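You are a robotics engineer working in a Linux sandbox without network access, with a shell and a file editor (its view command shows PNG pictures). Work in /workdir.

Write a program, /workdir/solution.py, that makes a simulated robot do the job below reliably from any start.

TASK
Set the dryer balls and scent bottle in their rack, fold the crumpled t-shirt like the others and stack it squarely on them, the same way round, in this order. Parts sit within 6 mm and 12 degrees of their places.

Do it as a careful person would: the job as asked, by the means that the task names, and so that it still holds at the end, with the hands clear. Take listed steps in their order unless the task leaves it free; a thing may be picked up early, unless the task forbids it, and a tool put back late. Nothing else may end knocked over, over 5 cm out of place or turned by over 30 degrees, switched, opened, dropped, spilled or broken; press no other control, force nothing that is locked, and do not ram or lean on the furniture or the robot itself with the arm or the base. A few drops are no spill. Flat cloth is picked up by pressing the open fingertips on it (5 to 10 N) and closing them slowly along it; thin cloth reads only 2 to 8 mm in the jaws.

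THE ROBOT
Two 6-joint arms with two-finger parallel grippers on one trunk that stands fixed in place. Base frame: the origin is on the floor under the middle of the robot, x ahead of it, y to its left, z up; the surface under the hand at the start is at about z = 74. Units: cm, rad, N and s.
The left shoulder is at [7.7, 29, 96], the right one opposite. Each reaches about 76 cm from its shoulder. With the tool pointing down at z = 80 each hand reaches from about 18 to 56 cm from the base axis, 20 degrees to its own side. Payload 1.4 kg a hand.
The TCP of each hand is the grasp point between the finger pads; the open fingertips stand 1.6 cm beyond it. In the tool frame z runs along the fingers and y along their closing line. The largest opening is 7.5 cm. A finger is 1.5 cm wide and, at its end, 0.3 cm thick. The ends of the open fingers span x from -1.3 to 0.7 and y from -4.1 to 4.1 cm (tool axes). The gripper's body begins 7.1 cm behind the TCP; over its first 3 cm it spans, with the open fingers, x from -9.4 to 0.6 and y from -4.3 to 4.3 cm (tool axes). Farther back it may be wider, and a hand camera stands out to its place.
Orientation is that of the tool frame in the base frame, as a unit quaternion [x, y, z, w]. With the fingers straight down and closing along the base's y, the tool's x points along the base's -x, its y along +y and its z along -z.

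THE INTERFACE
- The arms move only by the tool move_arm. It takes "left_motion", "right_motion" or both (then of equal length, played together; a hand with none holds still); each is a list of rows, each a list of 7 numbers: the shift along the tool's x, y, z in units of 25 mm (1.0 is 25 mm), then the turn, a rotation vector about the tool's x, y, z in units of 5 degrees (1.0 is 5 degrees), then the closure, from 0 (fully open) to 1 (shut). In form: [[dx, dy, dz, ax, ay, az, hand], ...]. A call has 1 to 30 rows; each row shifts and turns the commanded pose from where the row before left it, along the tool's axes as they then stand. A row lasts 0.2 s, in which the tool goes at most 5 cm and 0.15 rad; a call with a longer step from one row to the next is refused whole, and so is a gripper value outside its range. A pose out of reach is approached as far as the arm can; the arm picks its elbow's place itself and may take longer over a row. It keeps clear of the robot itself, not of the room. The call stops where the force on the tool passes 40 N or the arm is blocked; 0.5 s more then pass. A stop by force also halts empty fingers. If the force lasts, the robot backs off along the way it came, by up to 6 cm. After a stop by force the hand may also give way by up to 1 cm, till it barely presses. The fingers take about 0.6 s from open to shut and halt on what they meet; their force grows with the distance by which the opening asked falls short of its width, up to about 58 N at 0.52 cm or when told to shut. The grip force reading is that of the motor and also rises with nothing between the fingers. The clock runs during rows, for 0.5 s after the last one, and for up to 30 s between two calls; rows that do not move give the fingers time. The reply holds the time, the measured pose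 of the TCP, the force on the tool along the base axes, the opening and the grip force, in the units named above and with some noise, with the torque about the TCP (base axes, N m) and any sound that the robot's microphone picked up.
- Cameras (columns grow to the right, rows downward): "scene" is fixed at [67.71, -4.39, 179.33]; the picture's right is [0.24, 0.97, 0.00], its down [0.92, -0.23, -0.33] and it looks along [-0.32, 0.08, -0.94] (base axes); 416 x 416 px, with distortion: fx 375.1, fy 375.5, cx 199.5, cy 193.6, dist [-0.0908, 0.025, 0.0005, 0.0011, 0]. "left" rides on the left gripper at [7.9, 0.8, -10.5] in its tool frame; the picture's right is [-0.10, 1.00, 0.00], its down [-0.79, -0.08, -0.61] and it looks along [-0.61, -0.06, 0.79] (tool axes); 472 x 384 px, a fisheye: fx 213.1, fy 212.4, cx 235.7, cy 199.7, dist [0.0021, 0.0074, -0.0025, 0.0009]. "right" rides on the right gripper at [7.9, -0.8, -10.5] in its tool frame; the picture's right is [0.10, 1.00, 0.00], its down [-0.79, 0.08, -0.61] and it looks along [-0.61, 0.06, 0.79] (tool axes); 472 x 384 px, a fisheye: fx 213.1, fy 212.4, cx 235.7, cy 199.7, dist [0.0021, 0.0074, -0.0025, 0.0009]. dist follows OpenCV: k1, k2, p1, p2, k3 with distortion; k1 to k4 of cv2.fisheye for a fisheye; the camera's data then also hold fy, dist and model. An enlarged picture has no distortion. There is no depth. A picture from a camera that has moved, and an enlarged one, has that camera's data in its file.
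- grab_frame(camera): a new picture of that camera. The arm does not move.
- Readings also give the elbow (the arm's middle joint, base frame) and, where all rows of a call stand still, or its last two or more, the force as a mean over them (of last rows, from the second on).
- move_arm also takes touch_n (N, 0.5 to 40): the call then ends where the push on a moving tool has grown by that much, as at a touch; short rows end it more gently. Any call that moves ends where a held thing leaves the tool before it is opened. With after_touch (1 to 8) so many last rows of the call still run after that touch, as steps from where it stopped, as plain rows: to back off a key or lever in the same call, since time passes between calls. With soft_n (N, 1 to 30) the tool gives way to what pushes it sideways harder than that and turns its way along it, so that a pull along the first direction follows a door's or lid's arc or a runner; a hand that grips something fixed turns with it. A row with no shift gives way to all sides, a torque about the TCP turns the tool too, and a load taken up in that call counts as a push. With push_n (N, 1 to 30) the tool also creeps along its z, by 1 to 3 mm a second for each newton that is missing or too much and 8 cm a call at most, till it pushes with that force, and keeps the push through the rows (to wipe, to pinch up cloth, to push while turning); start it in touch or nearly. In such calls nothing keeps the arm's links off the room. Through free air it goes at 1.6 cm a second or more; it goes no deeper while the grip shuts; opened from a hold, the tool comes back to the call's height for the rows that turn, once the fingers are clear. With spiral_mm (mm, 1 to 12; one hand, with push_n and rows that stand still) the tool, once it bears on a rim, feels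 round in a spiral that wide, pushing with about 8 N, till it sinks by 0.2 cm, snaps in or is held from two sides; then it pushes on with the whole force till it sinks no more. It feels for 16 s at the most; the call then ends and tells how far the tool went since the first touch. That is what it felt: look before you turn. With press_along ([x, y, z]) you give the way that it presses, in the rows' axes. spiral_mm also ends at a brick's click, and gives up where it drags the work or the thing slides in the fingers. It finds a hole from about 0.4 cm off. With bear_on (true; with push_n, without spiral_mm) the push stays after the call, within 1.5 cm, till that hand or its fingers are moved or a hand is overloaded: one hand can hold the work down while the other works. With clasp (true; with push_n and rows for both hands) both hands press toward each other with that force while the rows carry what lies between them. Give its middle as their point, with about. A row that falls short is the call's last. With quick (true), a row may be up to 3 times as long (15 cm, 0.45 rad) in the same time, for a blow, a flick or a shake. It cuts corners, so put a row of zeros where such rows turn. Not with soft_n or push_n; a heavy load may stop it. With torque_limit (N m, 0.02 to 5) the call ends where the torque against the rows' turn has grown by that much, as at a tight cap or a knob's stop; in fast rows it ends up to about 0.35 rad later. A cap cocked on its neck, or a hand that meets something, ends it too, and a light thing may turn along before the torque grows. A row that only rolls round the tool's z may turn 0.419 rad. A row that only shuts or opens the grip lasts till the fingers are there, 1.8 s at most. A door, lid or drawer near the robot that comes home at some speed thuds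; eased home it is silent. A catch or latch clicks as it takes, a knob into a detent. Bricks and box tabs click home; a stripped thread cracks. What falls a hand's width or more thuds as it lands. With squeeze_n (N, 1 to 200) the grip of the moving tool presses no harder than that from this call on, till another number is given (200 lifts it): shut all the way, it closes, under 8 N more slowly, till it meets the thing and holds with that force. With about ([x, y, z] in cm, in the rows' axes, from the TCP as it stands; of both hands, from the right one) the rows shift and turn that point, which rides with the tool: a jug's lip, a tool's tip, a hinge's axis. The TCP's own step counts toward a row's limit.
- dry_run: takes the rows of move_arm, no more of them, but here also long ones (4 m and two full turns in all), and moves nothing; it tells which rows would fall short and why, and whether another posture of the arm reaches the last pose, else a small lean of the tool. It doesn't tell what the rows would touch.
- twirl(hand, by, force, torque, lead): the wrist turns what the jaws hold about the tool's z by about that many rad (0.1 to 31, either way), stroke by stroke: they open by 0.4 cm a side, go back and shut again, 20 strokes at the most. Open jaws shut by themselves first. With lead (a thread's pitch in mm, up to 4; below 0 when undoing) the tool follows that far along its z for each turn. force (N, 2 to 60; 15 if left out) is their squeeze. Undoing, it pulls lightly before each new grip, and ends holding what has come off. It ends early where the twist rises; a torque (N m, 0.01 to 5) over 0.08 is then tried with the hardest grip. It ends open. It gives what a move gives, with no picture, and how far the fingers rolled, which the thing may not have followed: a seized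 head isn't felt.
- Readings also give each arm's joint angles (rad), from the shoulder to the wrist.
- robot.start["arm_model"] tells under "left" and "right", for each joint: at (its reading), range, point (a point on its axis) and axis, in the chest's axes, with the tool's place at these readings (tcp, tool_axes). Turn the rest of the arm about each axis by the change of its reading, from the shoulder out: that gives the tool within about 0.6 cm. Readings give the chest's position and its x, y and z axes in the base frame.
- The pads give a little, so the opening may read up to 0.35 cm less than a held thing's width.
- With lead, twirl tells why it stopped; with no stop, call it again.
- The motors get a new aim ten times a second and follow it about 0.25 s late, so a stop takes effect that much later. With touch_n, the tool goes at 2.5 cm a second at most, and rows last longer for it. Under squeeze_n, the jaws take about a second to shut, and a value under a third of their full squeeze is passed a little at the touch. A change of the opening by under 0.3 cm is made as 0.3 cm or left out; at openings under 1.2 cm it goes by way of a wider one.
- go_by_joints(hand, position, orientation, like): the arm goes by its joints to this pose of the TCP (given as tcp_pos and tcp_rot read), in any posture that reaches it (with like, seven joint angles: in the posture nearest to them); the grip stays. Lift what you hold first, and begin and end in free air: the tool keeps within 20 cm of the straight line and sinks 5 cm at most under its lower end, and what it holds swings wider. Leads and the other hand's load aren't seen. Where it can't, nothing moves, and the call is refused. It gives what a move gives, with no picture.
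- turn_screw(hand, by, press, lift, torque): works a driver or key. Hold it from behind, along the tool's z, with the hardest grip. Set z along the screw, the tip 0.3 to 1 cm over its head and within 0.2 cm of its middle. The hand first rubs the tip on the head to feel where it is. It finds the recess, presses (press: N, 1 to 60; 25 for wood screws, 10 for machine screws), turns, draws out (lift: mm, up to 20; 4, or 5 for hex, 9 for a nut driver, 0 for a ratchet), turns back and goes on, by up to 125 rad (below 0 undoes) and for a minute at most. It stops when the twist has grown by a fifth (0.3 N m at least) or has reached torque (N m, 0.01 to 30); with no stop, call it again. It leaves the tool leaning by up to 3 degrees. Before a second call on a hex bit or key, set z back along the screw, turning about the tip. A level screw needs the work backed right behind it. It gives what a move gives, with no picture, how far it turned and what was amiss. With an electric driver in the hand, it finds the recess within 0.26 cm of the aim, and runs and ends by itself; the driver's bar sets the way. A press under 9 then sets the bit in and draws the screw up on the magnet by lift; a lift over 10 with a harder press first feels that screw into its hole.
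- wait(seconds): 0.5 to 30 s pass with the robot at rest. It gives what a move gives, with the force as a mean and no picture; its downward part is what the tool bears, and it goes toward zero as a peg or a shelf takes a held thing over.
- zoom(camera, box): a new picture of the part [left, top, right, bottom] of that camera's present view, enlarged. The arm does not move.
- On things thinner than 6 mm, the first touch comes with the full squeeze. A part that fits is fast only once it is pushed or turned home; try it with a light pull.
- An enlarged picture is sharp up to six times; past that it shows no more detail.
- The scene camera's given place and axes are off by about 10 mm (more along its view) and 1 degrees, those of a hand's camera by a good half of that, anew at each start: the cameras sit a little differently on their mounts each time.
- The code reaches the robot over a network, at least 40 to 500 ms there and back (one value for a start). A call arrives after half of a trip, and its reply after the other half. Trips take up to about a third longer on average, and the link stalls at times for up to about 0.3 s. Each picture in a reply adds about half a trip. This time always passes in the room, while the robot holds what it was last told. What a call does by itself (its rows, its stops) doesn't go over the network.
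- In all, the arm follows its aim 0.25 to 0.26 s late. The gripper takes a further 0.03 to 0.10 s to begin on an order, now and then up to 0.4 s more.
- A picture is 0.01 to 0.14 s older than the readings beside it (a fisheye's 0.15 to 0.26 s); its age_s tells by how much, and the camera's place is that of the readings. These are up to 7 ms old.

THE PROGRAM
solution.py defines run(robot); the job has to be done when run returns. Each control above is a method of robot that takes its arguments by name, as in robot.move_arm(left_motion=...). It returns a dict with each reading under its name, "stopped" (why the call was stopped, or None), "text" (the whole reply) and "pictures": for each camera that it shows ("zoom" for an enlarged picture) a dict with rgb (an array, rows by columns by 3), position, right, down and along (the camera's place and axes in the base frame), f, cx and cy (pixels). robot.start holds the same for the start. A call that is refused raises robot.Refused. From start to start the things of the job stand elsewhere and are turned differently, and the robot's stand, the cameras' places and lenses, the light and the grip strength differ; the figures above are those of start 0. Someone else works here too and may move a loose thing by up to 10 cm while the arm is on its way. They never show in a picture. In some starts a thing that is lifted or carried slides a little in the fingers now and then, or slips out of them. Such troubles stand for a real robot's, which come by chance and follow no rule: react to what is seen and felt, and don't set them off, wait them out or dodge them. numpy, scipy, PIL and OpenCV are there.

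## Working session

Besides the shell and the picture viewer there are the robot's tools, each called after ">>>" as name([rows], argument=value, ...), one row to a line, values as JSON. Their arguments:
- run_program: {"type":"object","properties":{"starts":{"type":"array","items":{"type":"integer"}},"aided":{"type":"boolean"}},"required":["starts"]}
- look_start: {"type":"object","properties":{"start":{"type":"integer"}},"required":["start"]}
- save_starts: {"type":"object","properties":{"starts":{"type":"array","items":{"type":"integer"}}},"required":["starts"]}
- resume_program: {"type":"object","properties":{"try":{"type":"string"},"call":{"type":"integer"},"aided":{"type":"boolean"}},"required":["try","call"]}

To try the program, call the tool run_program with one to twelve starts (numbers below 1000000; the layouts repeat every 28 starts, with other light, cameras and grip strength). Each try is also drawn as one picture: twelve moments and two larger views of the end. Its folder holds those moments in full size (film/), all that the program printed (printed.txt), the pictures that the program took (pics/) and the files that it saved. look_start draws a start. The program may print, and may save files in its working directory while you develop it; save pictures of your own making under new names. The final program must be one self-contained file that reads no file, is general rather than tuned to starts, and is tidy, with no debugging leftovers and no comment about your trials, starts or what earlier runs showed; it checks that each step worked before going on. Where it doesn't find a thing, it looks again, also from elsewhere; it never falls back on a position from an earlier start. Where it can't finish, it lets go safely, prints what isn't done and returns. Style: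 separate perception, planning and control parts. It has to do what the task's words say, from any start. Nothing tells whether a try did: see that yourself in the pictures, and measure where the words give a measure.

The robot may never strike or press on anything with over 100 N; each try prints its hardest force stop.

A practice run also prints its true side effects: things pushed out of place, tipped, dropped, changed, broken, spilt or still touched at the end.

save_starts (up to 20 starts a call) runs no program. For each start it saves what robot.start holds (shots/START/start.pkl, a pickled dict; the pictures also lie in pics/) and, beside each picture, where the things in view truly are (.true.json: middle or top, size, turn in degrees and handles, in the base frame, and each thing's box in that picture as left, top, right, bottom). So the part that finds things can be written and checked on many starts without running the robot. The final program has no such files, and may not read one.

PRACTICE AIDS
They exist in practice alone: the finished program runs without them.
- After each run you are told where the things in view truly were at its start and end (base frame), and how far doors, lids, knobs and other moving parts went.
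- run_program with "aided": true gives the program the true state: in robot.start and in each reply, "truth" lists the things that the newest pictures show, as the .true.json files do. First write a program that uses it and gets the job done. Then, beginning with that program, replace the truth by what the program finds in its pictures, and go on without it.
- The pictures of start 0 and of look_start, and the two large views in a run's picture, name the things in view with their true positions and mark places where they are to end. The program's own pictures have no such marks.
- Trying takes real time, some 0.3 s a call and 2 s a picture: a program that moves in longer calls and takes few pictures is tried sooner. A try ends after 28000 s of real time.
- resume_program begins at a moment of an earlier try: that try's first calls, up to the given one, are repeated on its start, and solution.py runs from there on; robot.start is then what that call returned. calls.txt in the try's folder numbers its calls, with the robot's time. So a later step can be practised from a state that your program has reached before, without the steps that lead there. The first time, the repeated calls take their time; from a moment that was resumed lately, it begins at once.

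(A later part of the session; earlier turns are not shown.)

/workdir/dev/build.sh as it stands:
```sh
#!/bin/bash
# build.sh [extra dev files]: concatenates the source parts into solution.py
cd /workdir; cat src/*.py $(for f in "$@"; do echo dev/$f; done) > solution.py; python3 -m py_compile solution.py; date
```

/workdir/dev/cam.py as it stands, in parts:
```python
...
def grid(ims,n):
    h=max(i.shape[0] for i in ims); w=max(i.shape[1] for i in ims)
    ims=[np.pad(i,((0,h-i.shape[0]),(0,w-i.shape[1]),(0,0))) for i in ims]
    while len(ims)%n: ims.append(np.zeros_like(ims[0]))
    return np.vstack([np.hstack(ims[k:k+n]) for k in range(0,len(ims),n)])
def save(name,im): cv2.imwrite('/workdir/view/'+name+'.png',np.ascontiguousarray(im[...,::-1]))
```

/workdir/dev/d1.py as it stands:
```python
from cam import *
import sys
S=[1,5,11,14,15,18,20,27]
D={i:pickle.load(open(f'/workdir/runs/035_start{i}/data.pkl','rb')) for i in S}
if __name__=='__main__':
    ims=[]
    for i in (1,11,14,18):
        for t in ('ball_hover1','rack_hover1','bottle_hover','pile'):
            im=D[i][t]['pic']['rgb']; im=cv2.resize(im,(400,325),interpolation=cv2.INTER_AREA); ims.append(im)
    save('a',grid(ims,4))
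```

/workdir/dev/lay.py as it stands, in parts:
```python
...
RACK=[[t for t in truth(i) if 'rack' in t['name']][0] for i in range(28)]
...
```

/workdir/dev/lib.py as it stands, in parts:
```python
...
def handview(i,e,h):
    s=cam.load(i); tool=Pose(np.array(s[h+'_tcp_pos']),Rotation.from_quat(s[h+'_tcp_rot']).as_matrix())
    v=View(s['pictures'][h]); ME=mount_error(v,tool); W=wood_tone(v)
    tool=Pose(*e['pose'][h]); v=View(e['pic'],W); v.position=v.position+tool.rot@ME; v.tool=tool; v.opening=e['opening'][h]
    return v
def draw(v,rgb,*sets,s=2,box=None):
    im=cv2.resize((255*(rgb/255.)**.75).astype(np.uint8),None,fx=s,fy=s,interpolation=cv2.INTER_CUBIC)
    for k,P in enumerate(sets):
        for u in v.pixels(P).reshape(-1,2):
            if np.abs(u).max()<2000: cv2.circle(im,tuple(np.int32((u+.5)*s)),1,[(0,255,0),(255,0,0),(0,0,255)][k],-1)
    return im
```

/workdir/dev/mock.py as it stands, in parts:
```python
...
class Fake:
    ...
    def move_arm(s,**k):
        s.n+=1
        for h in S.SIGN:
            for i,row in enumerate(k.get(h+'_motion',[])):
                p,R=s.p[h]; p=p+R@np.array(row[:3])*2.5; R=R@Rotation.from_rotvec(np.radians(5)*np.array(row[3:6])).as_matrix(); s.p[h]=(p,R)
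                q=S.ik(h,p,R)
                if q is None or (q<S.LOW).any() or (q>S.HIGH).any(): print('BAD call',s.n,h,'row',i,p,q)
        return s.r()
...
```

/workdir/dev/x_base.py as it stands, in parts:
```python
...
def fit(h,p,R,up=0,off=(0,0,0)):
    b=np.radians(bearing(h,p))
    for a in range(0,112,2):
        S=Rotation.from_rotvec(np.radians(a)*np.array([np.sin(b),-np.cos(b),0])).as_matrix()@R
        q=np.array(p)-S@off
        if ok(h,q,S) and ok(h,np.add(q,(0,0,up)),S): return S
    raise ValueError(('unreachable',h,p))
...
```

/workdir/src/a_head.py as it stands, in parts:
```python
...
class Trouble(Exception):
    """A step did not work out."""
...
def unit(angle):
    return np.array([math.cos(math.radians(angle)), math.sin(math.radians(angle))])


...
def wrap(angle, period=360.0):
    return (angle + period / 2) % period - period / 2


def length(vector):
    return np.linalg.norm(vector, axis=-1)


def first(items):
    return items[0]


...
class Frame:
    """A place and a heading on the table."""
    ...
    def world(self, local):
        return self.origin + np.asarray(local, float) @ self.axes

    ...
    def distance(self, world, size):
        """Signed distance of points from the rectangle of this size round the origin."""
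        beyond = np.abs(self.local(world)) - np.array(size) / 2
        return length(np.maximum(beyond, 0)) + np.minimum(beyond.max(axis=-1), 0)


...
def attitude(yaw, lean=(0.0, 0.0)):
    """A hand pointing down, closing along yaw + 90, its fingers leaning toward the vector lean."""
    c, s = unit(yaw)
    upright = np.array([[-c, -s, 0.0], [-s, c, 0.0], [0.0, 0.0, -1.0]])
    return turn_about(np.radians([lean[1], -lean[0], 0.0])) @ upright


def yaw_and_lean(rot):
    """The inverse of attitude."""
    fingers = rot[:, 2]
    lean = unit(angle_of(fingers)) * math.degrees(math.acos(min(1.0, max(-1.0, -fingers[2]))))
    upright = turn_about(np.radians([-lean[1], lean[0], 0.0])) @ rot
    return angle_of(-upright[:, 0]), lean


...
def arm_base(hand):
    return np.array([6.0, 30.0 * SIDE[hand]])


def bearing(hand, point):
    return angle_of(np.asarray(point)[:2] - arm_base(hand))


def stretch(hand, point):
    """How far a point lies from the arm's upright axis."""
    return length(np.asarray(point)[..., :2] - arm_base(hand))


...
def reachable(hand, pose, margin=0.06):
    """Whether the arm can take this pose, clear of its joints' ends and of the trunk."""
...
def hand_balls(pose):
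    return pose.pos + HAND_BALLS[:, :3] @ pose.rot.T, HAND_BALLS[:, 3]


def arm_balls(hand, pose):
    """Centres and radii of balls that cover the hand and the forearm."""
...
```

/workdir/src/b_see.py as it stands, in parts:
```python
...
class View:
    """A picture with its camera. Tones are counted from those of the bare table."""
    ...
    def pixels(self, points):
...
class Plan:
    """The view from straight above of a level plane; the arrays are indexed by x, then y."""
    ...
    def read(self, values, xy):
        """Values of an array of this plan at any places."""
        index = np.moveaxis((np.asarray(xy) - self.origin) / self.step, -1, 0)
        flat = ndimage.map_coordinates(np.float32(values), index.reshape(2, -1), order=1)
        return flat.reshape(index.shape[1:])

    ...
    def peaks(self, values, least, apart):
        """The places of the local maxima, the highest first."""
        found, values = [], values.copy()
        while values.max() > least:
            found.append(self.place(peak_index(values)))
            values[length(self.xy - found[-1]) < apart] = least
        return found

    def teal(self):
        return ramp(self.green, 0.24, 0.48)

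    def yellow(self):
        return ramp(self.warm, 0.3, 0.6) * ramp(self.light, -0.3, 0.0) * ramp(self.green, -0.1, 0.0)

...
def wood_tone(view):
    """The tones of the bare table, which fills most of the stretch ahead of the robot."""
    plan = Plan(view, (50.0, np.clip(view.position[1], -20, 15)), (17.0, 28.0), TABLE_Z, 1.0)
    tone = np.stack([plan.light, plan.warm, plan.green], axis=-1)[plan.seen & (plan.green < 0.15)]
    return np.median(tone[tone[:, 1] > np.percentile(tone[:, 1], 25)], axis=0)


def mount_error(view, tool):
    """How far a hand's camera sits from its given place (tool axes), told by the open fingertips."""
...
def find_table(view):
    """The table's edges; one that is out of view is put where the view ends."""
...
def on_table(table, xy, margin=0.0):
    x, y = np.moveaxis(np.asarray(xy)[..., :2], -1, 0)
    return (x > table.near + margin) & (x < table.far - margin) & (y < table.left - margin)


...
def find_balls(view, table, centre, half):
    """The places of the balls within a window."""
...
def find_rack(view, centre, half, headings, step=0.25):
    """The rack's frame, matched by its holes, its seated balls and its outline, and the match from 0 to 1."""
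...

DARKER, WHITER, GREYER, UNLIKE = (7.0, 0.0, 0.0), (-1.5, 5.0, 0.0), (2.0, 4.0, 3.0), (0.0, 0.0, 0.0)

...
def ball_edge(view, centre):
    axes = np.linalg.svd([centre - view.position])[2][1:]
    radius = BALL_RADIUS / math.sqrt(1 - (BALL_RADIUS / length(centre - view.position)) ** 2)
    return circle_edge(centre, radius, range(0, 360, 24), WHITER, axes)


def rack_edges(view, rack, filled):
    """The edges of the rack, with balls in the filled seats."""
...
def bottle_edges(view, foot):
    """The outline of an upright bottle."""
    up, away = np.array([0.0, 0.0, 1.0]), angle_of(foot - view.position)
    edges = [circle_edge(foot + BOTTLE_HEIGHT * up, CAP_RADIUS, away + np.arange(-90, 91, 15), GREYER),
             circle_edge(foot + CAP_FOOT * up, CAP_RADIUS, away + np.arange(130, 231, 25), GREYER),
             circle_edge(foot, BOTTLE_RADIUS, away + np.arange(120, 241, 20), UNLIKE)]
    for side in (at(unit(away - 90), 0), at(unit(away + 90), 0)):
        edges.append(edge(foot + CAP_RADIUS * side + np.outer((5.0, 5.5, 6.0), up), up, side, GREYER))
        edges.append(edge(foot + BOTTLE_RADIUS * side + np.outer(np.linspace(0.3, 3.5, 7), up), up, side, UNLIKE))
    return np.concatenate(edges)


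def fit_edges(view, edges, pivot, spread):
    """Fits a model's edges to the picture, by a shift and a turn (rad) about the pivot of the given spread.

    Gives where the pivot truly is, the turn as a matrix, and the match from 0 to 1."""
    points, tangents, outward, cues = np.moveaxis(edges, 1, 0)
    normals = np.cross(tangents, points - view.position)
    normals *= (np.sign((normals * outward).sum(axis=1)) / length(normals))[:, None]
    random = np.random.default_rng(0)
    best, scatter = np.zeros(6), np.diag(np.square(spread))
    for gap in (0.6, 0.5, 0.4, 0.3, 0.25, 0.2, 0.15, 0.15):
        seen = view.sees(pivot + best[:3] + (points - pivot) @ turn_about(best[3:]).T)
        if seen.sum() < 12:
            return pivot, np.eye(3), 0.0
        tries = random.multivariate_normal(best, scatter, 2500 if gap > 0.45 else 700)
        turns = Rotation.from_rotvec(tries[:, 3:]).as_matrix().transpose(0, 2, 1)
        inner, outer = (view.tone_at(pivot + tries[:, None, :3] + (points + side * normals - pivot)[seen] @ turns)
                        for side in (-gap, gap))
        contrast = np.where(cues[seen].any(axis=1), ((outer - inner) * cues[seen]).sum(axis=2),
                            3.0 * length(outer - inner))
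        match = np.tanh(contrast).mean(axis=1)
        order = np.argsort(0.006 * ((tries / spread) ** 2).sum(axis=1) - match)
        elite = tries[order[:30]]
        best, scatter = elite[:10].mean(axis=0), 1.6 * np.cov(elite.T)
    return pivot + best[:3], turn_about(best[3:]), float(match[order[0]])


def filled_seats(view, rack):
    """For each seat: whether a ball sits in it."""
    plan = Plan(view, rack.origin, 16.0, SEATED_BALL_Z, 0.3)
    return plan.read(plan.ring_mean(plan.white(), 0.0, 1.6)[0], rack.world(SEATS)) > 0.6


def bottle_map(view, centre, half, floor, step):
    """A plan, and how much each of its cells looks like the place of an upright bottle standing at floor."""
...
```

View /workdir/view/a.png

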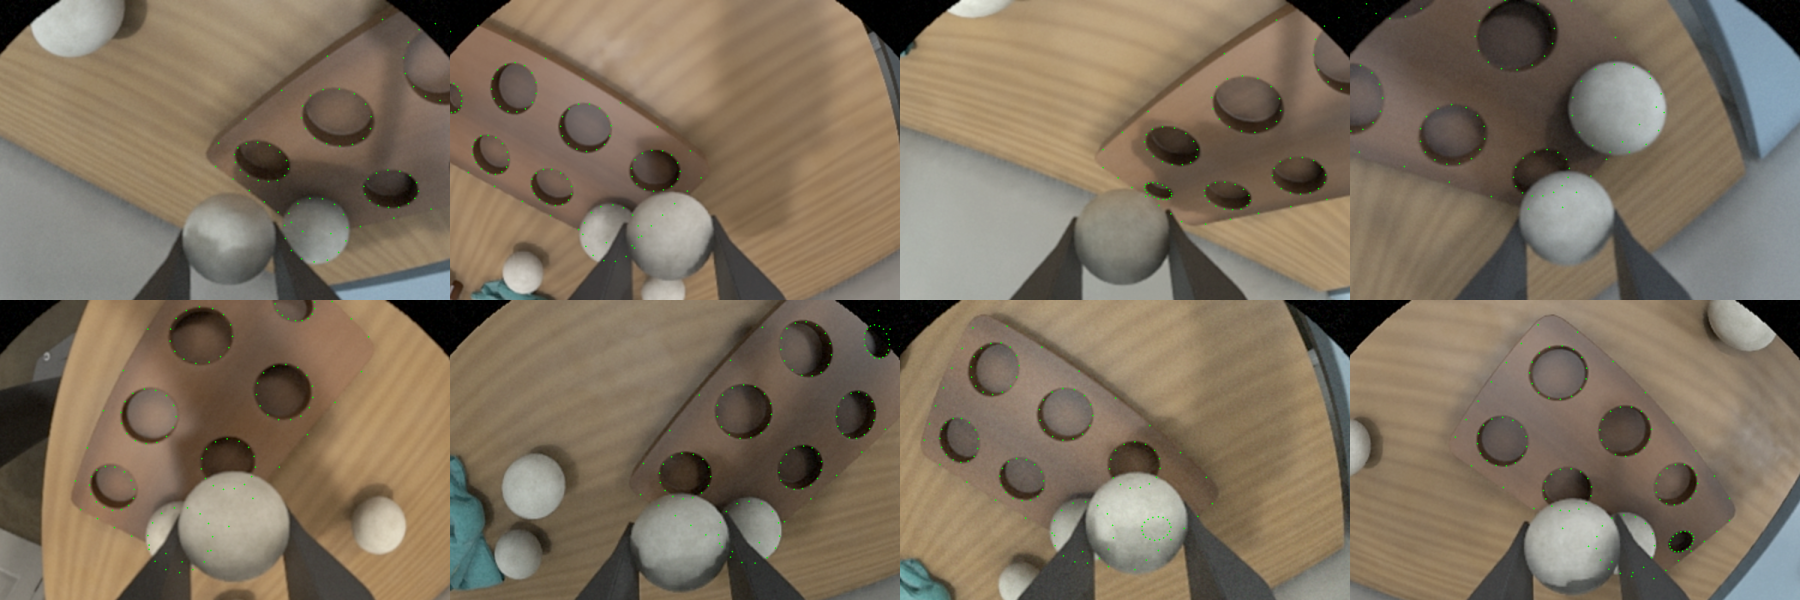

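```bash
cd /workdir/dev; cat > t6.py <<'E'
from lib import *
from d1 import D,S
from lay import RACK
ims=[]
for i in S:
    d=D[i]; h='left'; r=RACK[i]; out=[]
    for k in ('rack_hover0','rack_hover1'):
        e=d[k]; v=handview(i,e,h); tool=v.tool; v.screens=[(tool.pos+tool.rot@(0,0,.3),3.)]
        F=Frame(r['centre'],r['yaw']); seat=SEATS[length(F.world(SEATS)-tool.pos[:2]).argmin()]
        B=np.array([t['centre'] for t in e['truth'] if 'dryer' in t['name']]); filled=[length(B-at(q,77.5)).min()<.6 and length(q-tool.pos[:2])>3 for q in F.world(SEATS)]
        piv=at(F.world(seat),RACK_Z); p,R,m=fit_edges(v,rack_edges(v,F,filled),piv,(1.2,1.2,.9,.06,.06,.06))
        b=B[length(B-tool.pos).argmin()]; b=p+R@(b-piv); v.screens=[]
        c=tool.pos+tool.rot@(0,0,.3); q,_,m=fit_edges(v,ball_edge(v,c),c,(.7,.3,.7,1e-3,1e-3,1e-3))
        out.append('via rack %s own %s %.2f dd %.1f|'%(((b-tool.pos)@tool.rot).round(1),((q-tool.pos)@tool.rot).round(1),m,length(q-v.position)-length(b-v.position)))
    for k in ('ball_hover0','ball_hover1'):
        e=d[k]; v=handview(i,e,h); tool=v.tool; B=np.array([t['centre'] for t in e['truth'] if 'dryer' in t['name']]); b=B[length(B-tool.pos).argmin()]
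        g=at(min(find_balls(v,Table(0,99,-99,99),tool.pos[:2],np.array([9,9])),key=lambda q:length(q-b[:2])),BALL_Z); q,_,m=fit_edges(v,ball_edge(v,g),g,(.7,.7,.7,1e-3,1e-3,1e-3)); out.append('%s %.2f|'%((q-b).round(1),m))
    e=d['bottle_hover']; v=handview(i,e,'right'); b=np.array([t['centre'] for t in e['truth'] if 'bottle' in t['name']][0])
    pl,bm=bottle_map(v,b[:2],12,74.,.2); g=at(pl.peaks(bm,.0,3)[0],74); E=bottle_edges(v,g); piv=g+(0,0,4); q,R,m=fit_edges(v,E,piv,(.7,.7,.7,.04,.04,1e-3))
    print(i,*out,'bottle',(g-b)[:2].round(1),'%.2f'%bm.max(),(q-b-(0,0,.8)).round(1),'%.2f'%m)
    u=np.int32(v.pixels(q)*4); ims.append(np.pad(draw(v,e['pic']['rgb'],q+(E[:,0]-piv)@R.T,s=4),((200,200),(200,200),(0,0)))[u[1]+70:u[1]+330,u[0]+100:u[0]+300])
cam.save('a',cam.grid(ims,8))
E
python3 t6.py
```

```text
1 via rack [-0.1  0.2  0.5] own [-0.  -0.   0.3] 0.00 dd -0.2| via rack [0.6 0.7 1.8] own [-0.  -0.   0.3] 0.00 dd -0.8| [ 0.2 -0.4  0.2] 0.98| [0.1 0.1 0.1] 0.98| bottle [5.4 0.4] 0.49 [5.3 0.4 0.1] 0.78
5 via rack [ 0.1 -0.   1.4] own [ 0.  -0.   0.3] 0.00 dd -0.8| via rack [-0.5 -0.2  1.8] own [ 0.  -0.   0.3] 0.00 dd -1.5| [-0.2 -1.7  0.5] 0.86| [-0.3 -2.1  1. ] 0.69| bottle [-0.6  0. ] 0.58 [-0.1  0.1 -0.2] 0.79
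11 via rack [ 21.1 -10.9  -0.5] own [0.  0.  0.3] 0.00 dd -6.5| via rack [0.2 0.6 1.4] own [-0.  -0.   0.3] 0.00 dd -0.7| [-1.8 -0.8  0.3] 0.97| [0.4 1.7 0.1] 0.72| bottle [-0.8  1.2] 0.48 [-0.8  1.2 -0.3] 0.77
14 via rack [0.  0.  0.9] own [0.  0.  0.3] 0.00 dd -0.5| via rack [ 0.4 -0.4  1.8] own [-0.   0.   0.3] 0.00 dd -1.0| [-0.2 -0.6  0.2] 0.96| [-0.1 -0.4  0.4] 0.97| bottle [0.2 0.4] 0.62 [ 0.7  0.7 -0.4] 0.90
15 via rack [0.7 0.2 0.5] own [-0.   0.   0.3] 0.00 dd 0.3| via rack [ 0.3 -0.2  0. ] own [-0.  -0.   0.3] 0.00 dd 0.4| [-0.9 -0.5  0.2] 0.99| [-0.9 -0.6  0.3] 0.98| bottle [0. 0.] 0.50 [ 0.1  0.  -0.3] 0.92
18 via rack [0.1 0.2 0.3] own [0.  0.  0.3] 0.00 dd 0.0| via rack [-0.   0.3  1.2] own [ 0.  -0.   0.3] 0.00 dd -0.7| [-0.3 -0.2  0.2] 0.99| [-0.2 -0.1  0.1] 0.99| bottle [-0.2 -2. ] 0.39 [-0.1 -2.2 -0.1] 0.79
20 via rack [ 0.2 -0.2  1.3] own [-0.   0.   0.3] 0.00 dd -0.7| via rack [ 0.3 -0.3  1.4] own [-0.   0.   0.3] 0.00 dd -0.8| [0.2 1.3 0.1] 1.00| [0.1 0.9 0.2] 0.98| bottle [-0.2 -0.2] 0.40 [0.6 0.3 1.9] 0.64
27 via rack [-0.8 -0.2  1. ] own [0.  0.  0.3] 0.00 dd -1.0| via rack [-0.6  0.   1. ] own [ 0.  -0.   0.3] 0.00 dd -0.9| [-0.5 -1.6  0.1] 0.99| [ 0.1 -1.2  0.1] 0.99| bottle [-0.4  0. ] 0.62 [-0.2  0.  -0.1] 0.92
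```

View /workdir/view/a.png

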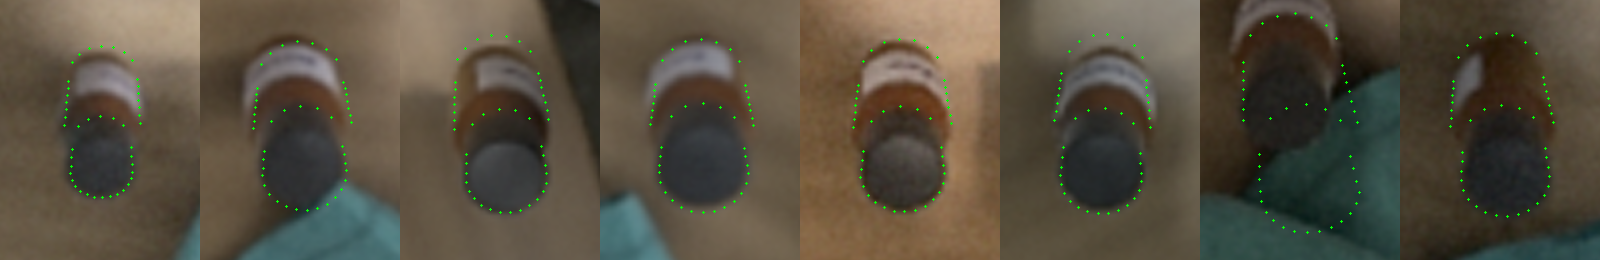

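```bash
cd /workdir; python3 - <<'E'
s=open('src/b_see.py').read()
s=s.replace("(2.0, 4.0, 3.0), (0.0","(2.0, 3.0, 5.0), (0.0")
s=s.replace("away + np.arange(130, 231, 25), GREYER)","away + np.arange(130, 231, 25), UNLIKE)")
s=s.replace("range(0, 360, 24), WHITER, axes)","range(0, 360, 15), WHITER, axes)").replace("if seen.sum() < 12:","if seen.sum() < 8:")
s=s.replace("def fit_edges(view, edges, pivot, spread):","def fit_edges(view, edges, pivot, spread, widest=0.6):")
s=s.replace("    for gap in (0.6, 0.5, 0.4, 0.3, 0.25, 0.2, 0.15, 0.15):","    for count, gap in zip((2500, 2000) + 6 * (700,), np.geomspace(widest, 0.14, 8)):").replace("scatter, 2500 if gap > 0.45 else 700)","scatter, count)")
s=s.rstrip('\n')+'''


def find_bottle(view, centre, half, allowed, floor=TABLE_Z):
    """The likely places of the upright bottle's foot, the best first, each with its match from 0 to 1."""
    plan, likeness = bottle_map(view, centre, half, floor, 0.15 if np.max(half) < 15 else 0.25)
    places = plan.peaks(likeness * allowed(plan.xy), 0.15, 3.0)[:6]
    return [(at(place, floor), float(plan.read(likeness, place))) for place in places]


def fit_bottle(view, foot, spread=0.6):
    """The place of the bottle's foot near a guess, and the match."""
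    waist = np.array([0.0, 0.0, 4.0])
    place, _, match = fit_edges(view, bottle_edges(view, foot), foot + waist, 3 * (spread,) + (0.04, 0.04, 0.001), 0.3)
    return place - waist, match


def fit_ball(view, centre):
    """The place of a ball's middle near a guess, and the match."""
    place, _, match = fit_edges(view, ball_edge(view, centre), centre, (0.9, 0.9, 0.9, 0.001, 0.001, 0.001))
    return place, match


def fit_rack(view, rack, filled, spot, origin):
    """The way from the point origin to a spot on the rack's top, as it truly runs, and the match."""
    place, turn, match = fit_edges(view, rack_edges(view, rack, filled), at(rack.world(spot), RACK_Z),
                                   (1.2, 1.2, 0.9, 0.06, 0.06, 0.06))
    return (place - origin) @ turn, match


def cloth_mask(plan):
    mask = np.uint8(np.maximum(plan.teal(), plan.yellow() * ndimage.binary_fill_holes(plan.teal() > 0.5)) > 0.5)
    return cv2.morphologyEx(mask, cv2.MORPH_OPEN, np.ones((3, 3), np.uint8)) > 0


class Eyes:
    """Takes the pictures and corrects them for the cameras' errors."""

    def __init__(self, robot, arms):
        self.robot, self.arms = robot, arms
        self.offset = np.zeros(2)
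        self.scene_camera = View(robot.start["pictures"]["scene"])
        self.wood = {name: wood_tone(View(robot.start["pictures"][name])) for name in ("scene", *SIDE)}
        self.mount_errors = {hand: [mount_error(View(robot.start["pictures"][hand]), arms.pose(hand))] for hand in SIDE}

    def _arm_screens(self, hands):
        return [ball for hand in hands for ball in zip(*arm_balls(hand, self.arms.pose(hand)))]

    def _scene_view(self, picture):
        view = View(picture, self.wood["scene"])
        view.position[:2] += self.offset
        view.screens = self._arm_screens(SIDE)
        return view

    def scene(self):
        return self._scene_view(self.robot.grab_frame(camera="scene")["pictures"]["scene"])

    def zoom(self, centre, half):
        """The scene camera's enlarged view of a round patch of the table."""
        rim = at(np.array([unit(a) for a in range(0, 360, 30)]) * half + centre[:2] - self.offset, TABLE_Z + 2)
        pixels, last = self.scene_camera.pixels(rim), min(self.scene_camera.lit.shape) - 1
        side = int(min(np.ptp(pixels, axis=0).max(), last))
        left, top = np.clip((pixels.min(axis=0) + pixels.max(axis=0) - side) / 2, 0, last - side).astype(int).tolist()
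        return self._scene_view(self.robot.zoom(camera="scene", box=[left, top, left + side, top + side])["pictures"]["zoom"])

    def hand(self, hand):
        view = View(self.robot.grab_frame(camera=hand)["pictures"][hand], self.wood[hand])
        tool, opening = self.arms.pose(hand), self.arms.opening(hand)
        if opening > 7.4 and len(self.mount_errors[hand]) < 5:
            self.mount_errors[hand].append(mount_error(view, tool))
        view.position += tool.rot @ np.median(self.mount_errors[hand], axis=0)
        view.tool, view.opening, view.screens = tool, opening, self._arm_screens([OTHER[hand]])
        return view


'''
open('src/b_see.py','w').write(s)
E
cat > src/d_plan.py <<'E'
# ----------------------------------------------------------------------------------------------
# Planning
# ----------------------------------------------------------------------------------------------

SAFE_Z = 87.5
EXTRA_LEANS = sorted(range(-56, 104, 2), key=abs)
TILTS = sorted(range(-40, 52, 4), key=abs)
BALL_HOLD = np.array([-0.3, 0.0, 0.3])
BOTTLE_HOLD, BOTTLE_WAIST = np.array([-0.3, 0.0, 0.0]), 4.0
FINGER_POINTS = np.array([(-1.1, 1.4), (0.5, 1.4), (0.4, -0.5), (-2.6, -0.5), (0.4, -2.5), (-2.0, -2.5), (-4.5, -2.5),
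                          (0.4, -5.0), (-3.2, -5.0), (-7.0, -5.0)])

Grip = namedtuple("Grip", "score pose tilt")


def shifted(pose, shift):
    return Pose(pose.pos + shift, pose.rot)


def raised(pose, height):
    return shifted(pose, (0.0, 0.0, height))


def solve(hand, point, yaw=None, lean=(0.0, 0.0), hold=(0.0, 0.0, 0.0), margin=0.06):
    """The pose that brings the tool's point hold to a place, with as much more lean as the arm needs, or None."""
    point, heading = np.asarray(point, float), bearing(hand, point)
    for extra in EXTRA_LEANS:
        rot = attitude(heading if yaw is None else yaw, lean + extra * unit(heading))
        pose = Pose(point - rot @ hold, rot)
        if reachable(hand, pose, margin):
            return pose
    return None


def blend(hand, start, end, shares, polar=False):
    """Poses between two poses, turning the way that the wrist can; with polar, on an arc round the arm's axis."""
    (yaw, lean), (end_yaw, end_lean) = yaw_and_lean(start.rot), yaw_and_lean(end.rot)
    heading, end_heading = bearing(hand, start.pos), bearing(hand, end.pos)
    turn = wrap(end_heading - heading) + wrap(end_yaw - end_heading) - wrap(yaw - heading)
    poses = []
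    for share in shares:
        point = start.pos + share * (end.pos - start.pos)
        if polar:
            out = (1 - share) * stretch(hand, start.pos) + share * stretch(hand, end.pos)
            point[:2] = arm_base(hand) + out * unit(heading + share * wrap(end_heading - heading))
        poses.append(solve(hand, point, yaw + share * turn, lean + share * (end_lean - lean), margin=0.03))
        if poses[-1] is None:
            raise Trouble(f"the {hand} arm cannot reach {np.round(point)}")
    return poses


def rows_between(poses):
    """The shifts and turns of move_arm that lead through the poses."""
    return np.array([np.append((b.pos - a.pos) @ a.rot / 2.5, Rotation.from_matrix(a.rot.T @ b.rot).as_rotvec(degrees=True) / 5)
                     for a, b in zip(poses, poses[1:])])


def weave(starts, paths, step):
    """For each hand its pose at every row; the hands pass the poses of their paths together."""
    tracks = {hand: [starts[hand]] for hand in paths}
    for ends in zip(*paths.values()):
        count = 1
        while True:
            shares = np.arange(1, count + 1) / count
            legs = {hand: blend(hand, tracks[hand][-1], end, shares) for hand, end in zip(paths, ends)}
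            rows = np.vstack([rows_between(tracks[hand][-1:] + leg) for hand, leg in legs.items()])
            excess = max(length(rows[:, :3]).max() * 2.5 / step, length(rows[:, 3:]).max() * 5 / 8.2)
            if excess <= 1:
                break
            count = max(count + 1, int(count * min(excess, 2.0 if count > 1 else 60.0)))
            if count > 90:
                raise Trouble("no smooth way for the arm")
        for hand, leg in legs.items():
            tracks[hand] += leg
    return tracks


def route(hand, start, end, height=SAFE_Z):
    """A path that rises clear of the things on the table, swings round the arm's axis and comes down."""
    above_start, above_end = (raised(pose, max(0.0, height - pose.pos[2])) for pose in (start, end))
    return [above_start] + blend(hand, above_start, above_end, (0.25, 0.5, 0.75, 1.0), polar=True) + [end]


def park_pose(hand):
    return Pose(np.array([20.0, 57.0 * SIDE[hand], 96.0]), attitude(60.0 * SIDE[hand]))


def lookout(hand, point, distance=15.0):
    """A pose from which the hand's camera has a free view round a point."""
    for extra in range(0, 30, 3):
        pose = solve(hand, point, hold=(3.0, 0.0, distance + extra), margin=0.1)
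        if pose is not None and pose.pos[2] > SAFE_Z - 1:
            return pose
    return solve(hand, at(arm_base(hand) + 50 * unit(bearing(hand, point)), 98.0), lean=30 * unit(bearing(hand, point)))


def posts(places, top, radius):
    """Upright obstacles with round tops, as rows of x, y, the height of the top's centre and the radius."""
    places = np.reshape(places, (-1, 2))
    return np.column_stack([places, np.full(len(places), top - radius), np.full(len(places), radius)])


def clearance(pose, opening, obstacles):
    """The least gap between the hand and the obstacles or, but for the fingers, the table."""
    fingers = np.vstack([np.insert(FINGER_POINTS, 1, side * (opening / 2 + 0.25), axis=1) for side in (-1, 1)])
    body, body_radii = (values[1:] for values in hand_balls(pose))
    points = np.vstack([pose.pos + fingers @ pose.rot.T, body])
    radii = np.append(np.full(len(fingers), 0.3), body_radii + 0.5)
    gaps = np.hypot(length(points[:, None, :2] - obstacles[:, :2]), np.maximum(points[:, 2:] - obstacles[:, 2], 0))
    return min((gaps - radii[:, None] - obstacles[:, 3]).min(initial=9.0), (body[:, 2] - body_radii).min() - TABLE_Z)


def grip_poses(hand, point, hold, yaws, tilts, rise=7.0):
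    """For each yaw, the pose with the first of these tilts about the closing line that the arm reaches with ease."""
    out = at(unit(bearing(hand, point)), 0.0)
    for yaw in yaws:
        for tilt in tilts:
            rot = attitude(yaw, tilt * unit(yaw))
            pose = Pose(point - rot @ hold, rot)
            if all(reachable(hand, shifted(pose, s)) for s in (out - (0, 0, 1), -out, (0, 0, rise))):
                yield pose, yaw, tilt
                break


def best_grip(hand, point, hold, opening, obstacles, tilts=TILTS):
    """The grip at a point that keeps best clear of the obstacles, with little tilt and roll, or None."""
    heading = bearing(hand, point)
    grips = [Grip(min(clearance(pose, opening, obstacles), 1.6) - 0.02 * abs(tilt) - 0.003 * abs(yaw - heading), pose, tilt)
             for pose, yaw, tilt in grip_poses(hand, point, hold, heading + np.arange(-100, 101, 10), tilts)]
    return max(grips, key=first, default=None)


def bottle_grips(hand, source, target, obstacles):
    """The score and the two grips, of equal tilt, that take the bottle from one foot point to another, or None."""
    pairs = []
    for tilt in TILTS:
        take, put = (best_grip(hand, foot + (0, 0, BOTTLE_WAIST), BOTTLE_HOLD, opening, obstacles, [tilt])
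                     for foot, opening in ((source, 6.0), (target, 4.0)))
        if take and put:
            pairs.append((min(take.score, put.score), take, put))
    return max(pairs, key=first, default=None)


def relay_spots(table, obstacles):
    """Free places on the table that both hands reach, the best first."""
    spots = np.moveaxis(np.mgrid[max(table.near + 7, 30):56:2, -20:21:2], 0, -1).reshape(-1, 2)
    room = (length(spots[:, None] - obstacles[:, :2]) - obstacles[:, 3]).min(axis=1)
    cost = np.maximum(np.maximum(stretch("left", spots), stretch("right", spots)), 44) - 4 * np.minimum(room, 8)
    return spots[np.argsort(cost)][:40]


E
cat > src/f_control.py <<'E'
# ----------------------------------------------------------------------------------------------
# Control
# ----------------------------------------------------------------------------------------------

FULL_OPENING = 7.5


class Arms:
    """Moves the hands. The rows of move_arm are relative, so it keeps track of the commanded poses."""

    def __init__(self, robot):
        self.robot, self.reading = robot, robot.start
        self.aim = {hand: self.pose(hand) for hand in SIDE}
        self.closure = {hand: 0.0 for hand in SIDE}
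        self.unsure = set(SIDE)

    def pose(self, hand):
        return Pose(np.array(self.reading[hand + "_tcp_pos"]), Rotation.from_quat(self.reading[hand + "_tcp_rot"]).as_matrix())

    def opening(self, hand):
        return self.reading[hand + "_opening"]

    def _send(self, rows, **options):
        """Runs the rows; tells whether they ran to their end."""
        motions = {hand + "_motion": [[*map(float, row), self.closure[hand]] for row in rows[hand]] for hand in rows}
        self.reading = self.robot.move_arm(**motions, **options)
        notes = [name for name, value in self.reading.items() if isinstance(value, str) and name != "text"]
        through = not self.reading["stopped"] and not any("reach" in name for name in notes)
        if not through or "push_n" in options:
            self.aim.update({hand: self.pose(hand) for hand in rows})
            self.unsure.update(rows)
        if not through: log('   !! STOP', {k: self.reading[k] for k in notes}, {h: self.pose(h).pos for h in rows})  #D
        return through

    def move(self, paths, step=4.5):
        """Leads the hands along their paths, in step with each other."""
        tracks = weave(self.aim, paths, step)
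        for start in range(0, len(first(list(tracks.values()))) - 1, 30):
            parts = {hand: track[start:start + 31] for hand, track in tracks.items()}
            if not self._send({hand: rows_between(part) for hand, part in parts.items()}):
                raise Trouble("the arm was stopped on its way")
            self.aim.update({hand: part[-1] for hand, part in parts.items()})

    def shift(self, shifts, step=3.0):
        self.move({hand: [shifted(self.aim[hand], shift)] for hand, shift in shifts.items()}, step)

    def travel(self, goals, height=SAFE_Z):
        self.move({hand: route(hand, self.aim[hand], goal, height) for hand, goal in goals.items()})

    def settle(self, places, tolerance=0.3, tries=3, axes=(1, 1, 1)):
        """Moves the command on till the soft arms have truly brought their TCPs to the places."""
        for _ in range(tries):
            errors = {hand: (place - self.pose(hand).pos) * axes for hand, place in places.items()}
            errors = {hand: error for hand, error in errors.items() if length(error) > tolerance}
            if errors:
                self.shift({hand: error * min(1.0, 4.0 / length(error)) for hand, error in errors.items()})

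    def set_opening(self, hands, opening, **options):
        self.closure.update({hand: round(1 - opening / FULL_OPENING, 3) for hand in hands})
        self._send({hand: np.zeros((1, 6)) for hand in hands}, **options)

    def shut(self, hands, force):
        self.set_opening(hands, 0.0, squeeze_n=force)

    def feel_in(self, hand, push, spiral):
        """Presses down and feels round in a spiral till the held thing sinks."""
        down = (-self.aim[hand].rot[2]).tolist()
        self._send({hand: np.zeros((4, 6))}, push_n=push, spiral_mm=spiral, press_along=down)
        log('   feel', self.reading['text'][:600])  #D

    def park(self, hands=tuple(SIDE)):
        """Takes the hands out of the way and out of the scene camera's view, and opens them."""
        away = [hand for hand in hands if length(self.aim[hand].pos - park_pose(hand).pos) > 0.5]
        if away:
            self.travel({hand: park_pose(hand) for hand in away})
        for hand in self.unsure & set(hands):
            pose = park_pose(hand)
            self.reading = self.robot.go_by_joints(hand=hand, position=pose.pos.tolist(),
                                                   orientation=Rotation.from_matrix(pose.rot).as_quat().tolist(),
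                                                   like=list(self.reading[hand + "_joint angles"]))
            self.aim[hand] = pose
            self.unsure.discard(hand)


E
cat > src/g_job.py <<'E'
# ----------------------------------------------------------------------------------------------
# The job
# ----------------------------------------------------------------------------------------------

HOVER = 7.0
HOLD_FORCE = 20.0


class Workplace:
    """The robot, and what is known about the things on its table."""

    def __init__(self, robot):
        self.arms = Arms(robot)
        self.eyes = Eyes(robot, self.arms)
        self.table = self.rack = self.bottle = self.pile = None
        self.balls, self.filled, self.bottle_seated = [], np.zeros(len(SEATS), bool), False
        self.cloth = np.zeros((0, 2))

    def window(self):
        """Middle and half size of the table's top."""
        near, far, right, left = self.table
        return np.array([near + far, right + left]) / 2, np.array([far - near, left - right]) / 2 + 2

    def views(self):
        """Views of the table: first from the scene camera, then from the hands, from one place after the other."""
        self.arms.park()
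        yield self.eyes.scene()
        middle = min(self.window()[0][0], 50.0)
        for y in (25.0, 0.0, -25.0, -50.0):
            yield self.eyes.zoom(np.array([middle, y]), 32.0)
        for hand, sides in (("right", (-50.0, -15.0, -70.0)), ("left", (10.0, 40.0))):
            for y in sides:
                self.arms.travel({hand: lookout(hand, (middle, y, TABLE_Z), 25.0)})
                yield self.eyes.hand(hand)
            self.arms.park()

    def find_table_and_rack(self):
        """Finds both, and tunes the scene camera to the left arm by a close look at the rack."""
        self.arms.park()
        self.table = find_table(self.eyes.scene())
        for view in self.views():
            rack, match = find_rack(view, *self.window(), range(0, 360, 3), 0.3)
            rack, match = find_rack(self.eyes.zoom(rack.origin, 22.0), rack.origin, 8.0, range(0, 360, 2))
            log('rack', rack.origin, rack.heading, match)  #D
            if match < 0.28:
                continue
            self.arms.park(["right"])
            self.arms.travel({"left": lookout("left", at(rack.origin, RACK_Z))})
            view = self.eyes.hand("left")
            close, _ = find_rack(view, rack.origin, 6.0, rack.heading + np.arange(-8, 9, 2))
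            fits = [fit_rack(view, guess, filled_seats(view, guess), (0.0, 0.0), view.tool.pos) for guess in (close, rack)]
            way, match = max(fits, key=lambda fit: fit[1])
            log('rack close', view.tool.pos[:2] + way[:2], match, 'z', view.tool.pos[2] + way[2])  #D
            if match > 0.5:
                self.rack = Frame(view.tool.pos + way, rack.heading)
                self.eyes.offset += self.rack.origin - rack.origin
                self.arms.park()
                self.table = find_table(self.eyes.scene())
                return
        raise Trouble("the rack was not found")

    def look_at_rack(self):
        """Finds the rack anew, with the arms out of the way."""
        self.arms.park()
        view = self.eyes.zoom(self.rack.origin, 27.0)
        self.rack, _ = find_rack(view, self.rack.origin, 13.0, self.rack.heading + np.arange(-60, 61, 1.5))
        self.filled = filled_seats(view, self.rack)

    def look_for_balls(self):
        self.balls = []
        for view in self.views():
            if not self.balls:
                plan = Plan(view, *self.window(), TABLE_Z + 2, 0.5)
                self.cloth = plan.xy[::3, ::3][cloth_mask(plan)[::3, ::3]] if not view.fisheye else self.cloth
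            taken = self.balls + list(self.rack.world(SEATS[self.filled]))
            self.balls += [ball for ball in find_balls(view, self.table, *self.window())
                           if all(length(ball - other) > 3.6 for other in taken)]
            if len(self.balls) + self.filled.sum() >= len(SEATS):
                return

    def look_for_bottle(self):
        def free(xy):
            clear = on_table(self.table, xy, -1.0) & (self.rack.distance(xy, RACK_SIZE) > 0.5)
            for ball in self.balls:
                clear &= length(xy - ball) > 3.0
            return clear

        self.bottle = None
        for view in self.views():
            found = []
            for foot, _ in find_bottle(view, *self.window(), free):
                close = view if view.fisheye else self.eyes.zoom(foot, 8.0)
                for place, likeness in find_bottle(close, foot, 3.0, free)[:1]:
                    found.append((likeness + fit_bottle(close, place, 0.25)[1], place))
            log('bottle candidates', [(round(m, 2), p[:2]) for m, p in found])  #D
            if found and max(found, key=first)[0] > 1.05:
                self.bottle = max(found, key=first)[1]
                return

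    def obstacles(self, but=None):
        """All that stands on the table, but for the thing at one place."""
        top = np.moveaxis(np.mgrid[-5.6:5.7:1.6, -11.2:11.3:1.6], 0, -1)
        things = [posts(self.balls, BALL_Z + BALL_RADIUS, BALL_RADIUS),
                  posts(self.rack.world(SEATS[self.filled]), SEATED_BALL_Z + BALL_RADIUS, BALL_RADIUS)]
        if self.bottle is not None:
            things.append(posts(self.bottle[:2], self.bottle[2] + BOTTLE_HEIGHT + 0.5, BOTTLE_RADIUS + 0.6))
        things = np.vstack(things)
        if but is not None:
            things = things[length(things[:, :2] - but[:2]) > 1.0]
        return np.vstack([things, posts(self.rack.world(top), RACK_Z - 0.8, 1.0), posts(self.cloth, TABLE_Z + 3.5, 0.6)])


class Racking:
    """Sets the balls and the bottle in the rack."""

    def __init__(self, place):
        self.place, self.arms, self.eyes = place, place.arms, place.eyes

    def run(self):
        """Gives what is left undone."""
        place = self.place
        for _ in range(8):
            place.look_at_rack()
            place.look_for_balls()
            if not place.bottle_seated or not self.bottle_in_socket():
                place.bottle_seated = False
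                place.look_for_bottle()
            log('survey', place.table, 'balls', np.array(place.balls).round(1).tolist(), place.filled, place.bottle)  #D
            steps = [(SEATS[seat], seat) for seat in np.flatnonzero(~place.filled)][:len(place.balls)]
            steps += [(SOCKET, None)] if place.bottle is not None and not place.bottle_seated else []
            if not steps:
                break
            try:
                for _, seat in sorted(steps, key=lambda step: -stretch("left", place.rack.world(step[0]))):
                    self.seat_bottle() if seat is None else self.seat_ball(seat)
            except Trouble as trouble:
                print("Racking:", trouble)
                self.put_down_all()
        empty = int((~place.filled).sum())
        return [f"{empty} of the balls not in the rack"] * (empty > 0) + ["the bottle not in the rack"] * (not place.bottle_seated)

    def bottle_in_socket(self):
        foot = at(self.place.rack.world(SOCKET), RACK_Z - SOCKET_DEPTH)
        seen, match = fit_bottle(self.eyes.zoom(foot, 8.0), foot, 0.4)
        log('bottle in socket?', seen - foot, match)  #D
        return match > 0.4

    def put_down_all(self):
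        """Sets down whatever a hand still holds, on a free spot."""
        for hand in SIDE:
            if self.arms.closure[hand] == 1 and self.arms.opening(hand) > 1.0:
                spot = relay_spots(self.place.table, self.place.obstacles())[0]
                height = BALL_Z + 0.5 if self.arms.opening(hand) > 3.5 else TABLE_Z + BOTTLE_WAIST
                tilt = math.degrees(math.asin(-self.arms.aim[hand].rot[2, 0]))
                self.arms.park([OTHER[hand]])
                self.set_down(hand, solve(hand, at(spot, height), lean=tilt * unit(bearing(hand, spot))))
            elif self.arms.closure[hand] > 0:
                self.arms.set_opening([hand], FULL_OPENING)

    def set_down(self, hand, pose):
        self.arms.travel({hand: raised(pose, 3.0)})
        self.arms.settle({hand: pose.pos + (0, 0, 3.0)}, 0.6, 1)
        self.arms.shift({hand: (0, 0, -3.6)}, 1.0)
        self.let_go(hand)

    def let_go(self, hand):
        self.arms.set_opening([hand], self.arms.opening(hand) + 0.7)
        self.arms.set_opening([hand], min(self.arms.opening(hand) + 1.2, 6.4))
        self.arms.shift({hand: (0, 0, HOVER)})
        self.arms.closure[hand] = 0.0

    def check_hold(self, hand, width):
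        if abs(self.arms.opening(hand) - width) > 0.6:
            raise Trouble(f"nothing is held: the {hand} hand reads {self.arms.opening(hand)} cm")

    def way_to_hole(self, hand, spot, held):
        """The true way from the tool's point held to a hole of the rack; the rack is found anew if it has moved."""
        for _ in range(2):
            view = self.eyes.hand(hand)
            view.screens.append((view.tool.pos, view.opening / 2 + 0.6))
            way, match = fit_rack(view, self.place.rack, self.place.filled, spot, view.tool.pos + view.tool.rot @ held)
            log('   way', way, 'match %.2f' % match)  #D
            if match > 0.55:
                return way
            pose, before = self.arms.aim[hand], self.place.rack.world(spot)
            self.place.look_at_rack()
            self.arms.travel({hand: shifted(pose, at(self.place.rack.world(spot) - before, 0.0))})
        if match < 0.4:
            raise Trouble("the rack is not seen from the hand")
        return way

    # The balls

    def choose_ball(self):
        """The hand and the ball that are easiest, the left hand being the one that reaches the rack."""
        options = []
        for hand, (index, ball) in itertools.product(SIDE, enumerate(self.place.balls)):
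            grip = best_grip(hand, at(ball, BALL_Z), BALL_HOLD, FULL_OPENING, self.place.obstacles(ball))
            if grip:
                options.append((grip.score - 0.55 * (hand == "right"), hand, index, grip))
        if not options:
            raise Trouble("no ball is in reach")
        return max(options, key=first)[1:]

    def take_ball(self, hand, index, grip):
        place, arms = self.place, self.arms
        arms.park([OTHER[hand]])
        arms.travel({hand: raised(grip.pose, HOVER)})
        expected = place.balls.pop(index)
        view = self.eyes.hand(hand)
        near = [ball for ball in find_balls(view, place.table, expected, 6.0) if length(ball - expected) < 3.3]
        centre, match = fit_ball(view, at(min(near, key=lambda ball: length(ball - expected), default=expected), BALL_Z))
        log('ball', hand, expected, 'tilt', grip.tilt, 'score %.1f' % grip.score, 'seen', centre - at(expected, BALL_Z), '%.2f' % match, len(near), tr('dryer', centre))  #D
        if match < 0.55 or length(centre[:2] - expected) > 3.3:
            raise Trouble("the ball is not where it was")
        target = centre - arms.pose(hand).rot @ BALL_HOLD
        arms.shift({hand: target + (0, 0, 4.0) - arms.pose(hand).pos})
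        arms.settle({hand: target + (0, 0, 4.0)}, 0.4, 2, (1, 1, 0))
        centre, match = fit_ball(self.eyes.hand(hand), centre)
        log('   again', centre - arms.pose(hand).rot @ BALL_HOLD - target, '%.2f' % match)  #D
        if match < 0.5:
            raise Trouble("the ball is not where it was")
        target = centre - arms.pose(hand).rot @ BALL_HOLD
        arms.settle({hand: target}, 0.45, 1, (1, 1, 0))
        arms.shift({hand: target - arms.pose(hand).pos}, 2.0)
        arms.settle({hand: target}, 0.6, 2, (0, 0, 1))
        arms.shut([hand], HOLD_FORCE)
        log('   shut', arms.pose(hand).pos - target, arms.opening(hand))  #D
        self.check_hold(hand, 2 * BALL_RADIUS - 0.25)

    def seat_ball(self, seat):
        place, arms = self.place, self.arms
        hand, index, grip = self.choose_ball()
        if hand == "right":
            self.take_ball(hand, index, grip)
            spot = relay_spots(place.table, place.obstacles())[0]
            self.set_down(hand, best_grip(hand, at(spot, BALL_Z + 0.3), BALL_HOLD, 6.4, place.obstacles()).pose)
            place.balls.append(spot)
            hand, index = "left", -1
            grip = best_grip(hand, at(spot, BALL_Z), BALL_HOLD, FULL_OPENING, place.obstacles(spot))
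        put = best_grip(hand, at(place.rack.world(SEATS[seat]), SEATED_BALL_Z + 0.3), BALL_HOLD, 6.4, place.obstacles())
        if put is None:
            raise Trouble("the seat is out of reach")
        self.take_ball(hand, index, grip)
        arms.travel({hand: raised(put.pose, 5.5)})
        self.check_hold(hand, 2 * BALL_RADIUS - 0.25)
        target = self.way_to_hole(hand, SEATS[seat], BALL_HOLD) + arms.pose(hand).pos + (0, 0, SEATED_BALL_Z - RACK_Z + 0.3)
        arms.shift({hand: target + (0, 0, 2.5) - arms.pose(hand).pos})
        arms.settle({hand: target}, 0.4, 2, (1, 1, 0))
        arms.shift({hand: target - arms.pose(hand).pos}, 1.5)
        arms.settle({hand: target}, 0.7, 1, (0, 0, 1))
        log('   seat', seat, 'tilt', put.tilt, 'score %.1f' % put.score, 'err', arms.pose(hand).pos - target, 'vs plan', target - put.pose.pos)  #D
        self.check_hold(hand, 2 * BALL_RADIUS - 0.25)
        self.let_go(hand)
        place.filled[seat] = True

    # The bottle

    def take_bottle(self, hand, grip):
        """Gives the place of the bottle's foot in the tool frame."""
        place, arms = self.place, self.arms
        arms.park([OTHER[hand]])
        arms.travel({hand: raised(grip.pose, HOVER)})
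        view = self.eyes.hand(hand)
        guesses = [foot for foot, _ in find_bottle(view, place.bottle, 4.0, np.isfinite_xy)[:2]] + [place.bottle]
        foot, match = max((fit_bottle(view, guess, 0.7) for guess in guesses), key=lambda fit: fit[1])
        log('bottle', hand, place.bottle, 'tilt', grip.tilt, 'score %.1f' % grip.score, 'seen', foot - place.bottle, '%.2f' % match, tr('bottle', foot))  #D
        place.bottle = None
        arms.closure[hand] = 0.2
        for height, tolerance in ((4.5, 0.4), (0.0, 0.35)):
            if match < 0.6:
                raise Trouble("the bottle is not where it was")
            target = foot + (0, 0, BOTTLE_WAIST + height) - arms.pose(hand).rot @ BOTTLE_HOLD
            arms.shift({hand: target - arms.pose(hand).pos}, 2.0)
            arms.settle({hand: target}, tolerance, 2)
            foot, match = fit_bottle(self.eyes.hand(hand), foot, 0.4)
            log('   again', foot + (0, 0, BOTTLE_WAIST + height) - arms.pose(hand).rot @ BOTTLE_HOLD - arms.pose(hand).pos, '%.2f' % match)  #D
        tool = arms.pose(hand)
        arms.shut([hand], 2 * HOLD_FORCE)
        self.check_hold(hand, 2 * BOTTLE_RADIUS - 0.1)
        return (foot - tool.pos) @ tool.rot * (1, 0, 1)

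    def seat_bottle(self):
        place, arms = self.place, self.arms
        socket, obstacles = at(place.rack.world(SOCKET), RACK_Z - SOCKET_DEPTH), place.obstacles(place.bottle)
        direct = bottle_grips("left", place.bottle, socket, obstacles)
        alone = best_grip("left", socket + (0, 0, BOTTLE_WAIST), BOTTLE_HOLD, 4.0, obstacles)
        if alone is None:
            raise Trouble("the bottle's socket is out of reach")
        if direct is None or direct[0] < alone.score - 0.5:
            relays = []
            for spot in at(relay_spots(place.table, obstacles)[::5], TABLE_Z):
                onward = bottle_grips("left", spot, socket, obstacles)
                for hand in SIDE:
                    there = bottle_grips(hand, place.bottle, spot, obstacles)
                    if there and onward:
                        relays.append((min(there[0], onward[0]), hand, there, onward, spot))
                if relays and max(relays, key=first)[0] > alone.score - 0.4:
                    break
            if relays and (direct is None or max(relays, key=first)[0] > direct[0] + 0.3):
                _, hand, (_, take, put), direct, spot = max(relays, key=first)
                self.take_bottle(hand, take)
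                self.set_down(hand, put.pose)
                place.bottle = spot
        if direct is None:
            raise Trouble("the bottle is out of reach")
        foot = self.take_bottle("left", direct[1])
        arms.travel({"left": raised(direct[2].pose, SOCKET_DEPTH + 3.0)})
        log('   socket tilt', direct[2].tilt, 'score %.1f' % direct[2].score, 'foot', foot)  #D
        for height in (1.2, 0.6):
            self.check_hold("left", 2 * BOTTLE_RADIUS - 0.1)
            target = self.way_to_hole("left", SOCKET, foot) + arms.pose("left").pos + (0, 0, height)
            arms.shift({"left": target - arms.pose("left").pos}, 1.5)
            arms.settle({"left": target}, 0.15, 4, (1, 1, 0.4))
        self.way_to_hole("left", SOCKET, foot); log('   truth', tr('bottle', socket + (0, 0, 3.2)))  #D
        arms.shift({"left": (0, 0, -1.0)}, 0.5)
        arms.feel_in("left", 8.0, 8.0)
        self.way_to_hole("left", SOCKET, foot); log('   truth', tr('bottle', socket + (0, 0, 3.2)))  #D
        self.let_go("left")
        self.eyes.hand("left"); log('   truth', tr('bottle', socket + (0, 0, 3.2)))  #D
        place.bottle, place.bottle_seated = socket, True


E
sed -i 's/find_bottle(view, place.bottle, 4.0, np.isfinite_xy)/find_bottle(view, place.bottle, 4.0)/' src/g_job.py
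sed -i 's/def find_bottle(view, centre, half, allowed, floor=TABLE_Z):/def find_bottle(view, centre, half, allowed=lambda xy: True, floor=TABLE_Z):/' src/b_see.py
cat > src/z_run.py <<'E'
def run(robot):
    robot = spy(robot)  #D
    place = Workplace(robot)
    place.find_table_and_rack()
    undone = Racking(place).run()
    print("Not done: " + "; ".join(undone) if undone else "Done.")
E
cat > dev/spy.py <<'E'


import time, pickle
np.set_printoptions(precision=1, suppress=True, linewidth=200)
_LOG = open('log.txt', 'a'); _S = {'t': 0, 'truth': [], 'n': 0, 'T0': time.time()}
def log(*a): print('%3d %5.1f' % (_S['n'], _S['t']), *a, file=_LOG, flush=True)
def tr(name, p):
    T = [np.array(t['centre']) for t in _S['truth'] if name in t['name']]
    return 'true-seen %s' % (min(T, key=lambda c: length(c - p)) - p) if T else ''
class spy:
    def __init__(s, robot): s.r = robot; s.start = robot.start; s.Refused = robot.Refused
    def __getattr__(s, n):
        def call(**k):
            r = getattr(s.r, n)(**k); _S['n'] += 1; _S['t'] = r.get('time_s', _S['t'])
            if r.get('pictures'): _S['truth'] = r.get('truth', [])
            return r
        return call
_print = print
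def print(*a, **k):
    _print(*a, **k)
    if 'file' not in k: log('PRINT', *a)
E
dev/build.sh spy.py
```

```text
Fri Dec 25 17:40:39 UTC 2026
```

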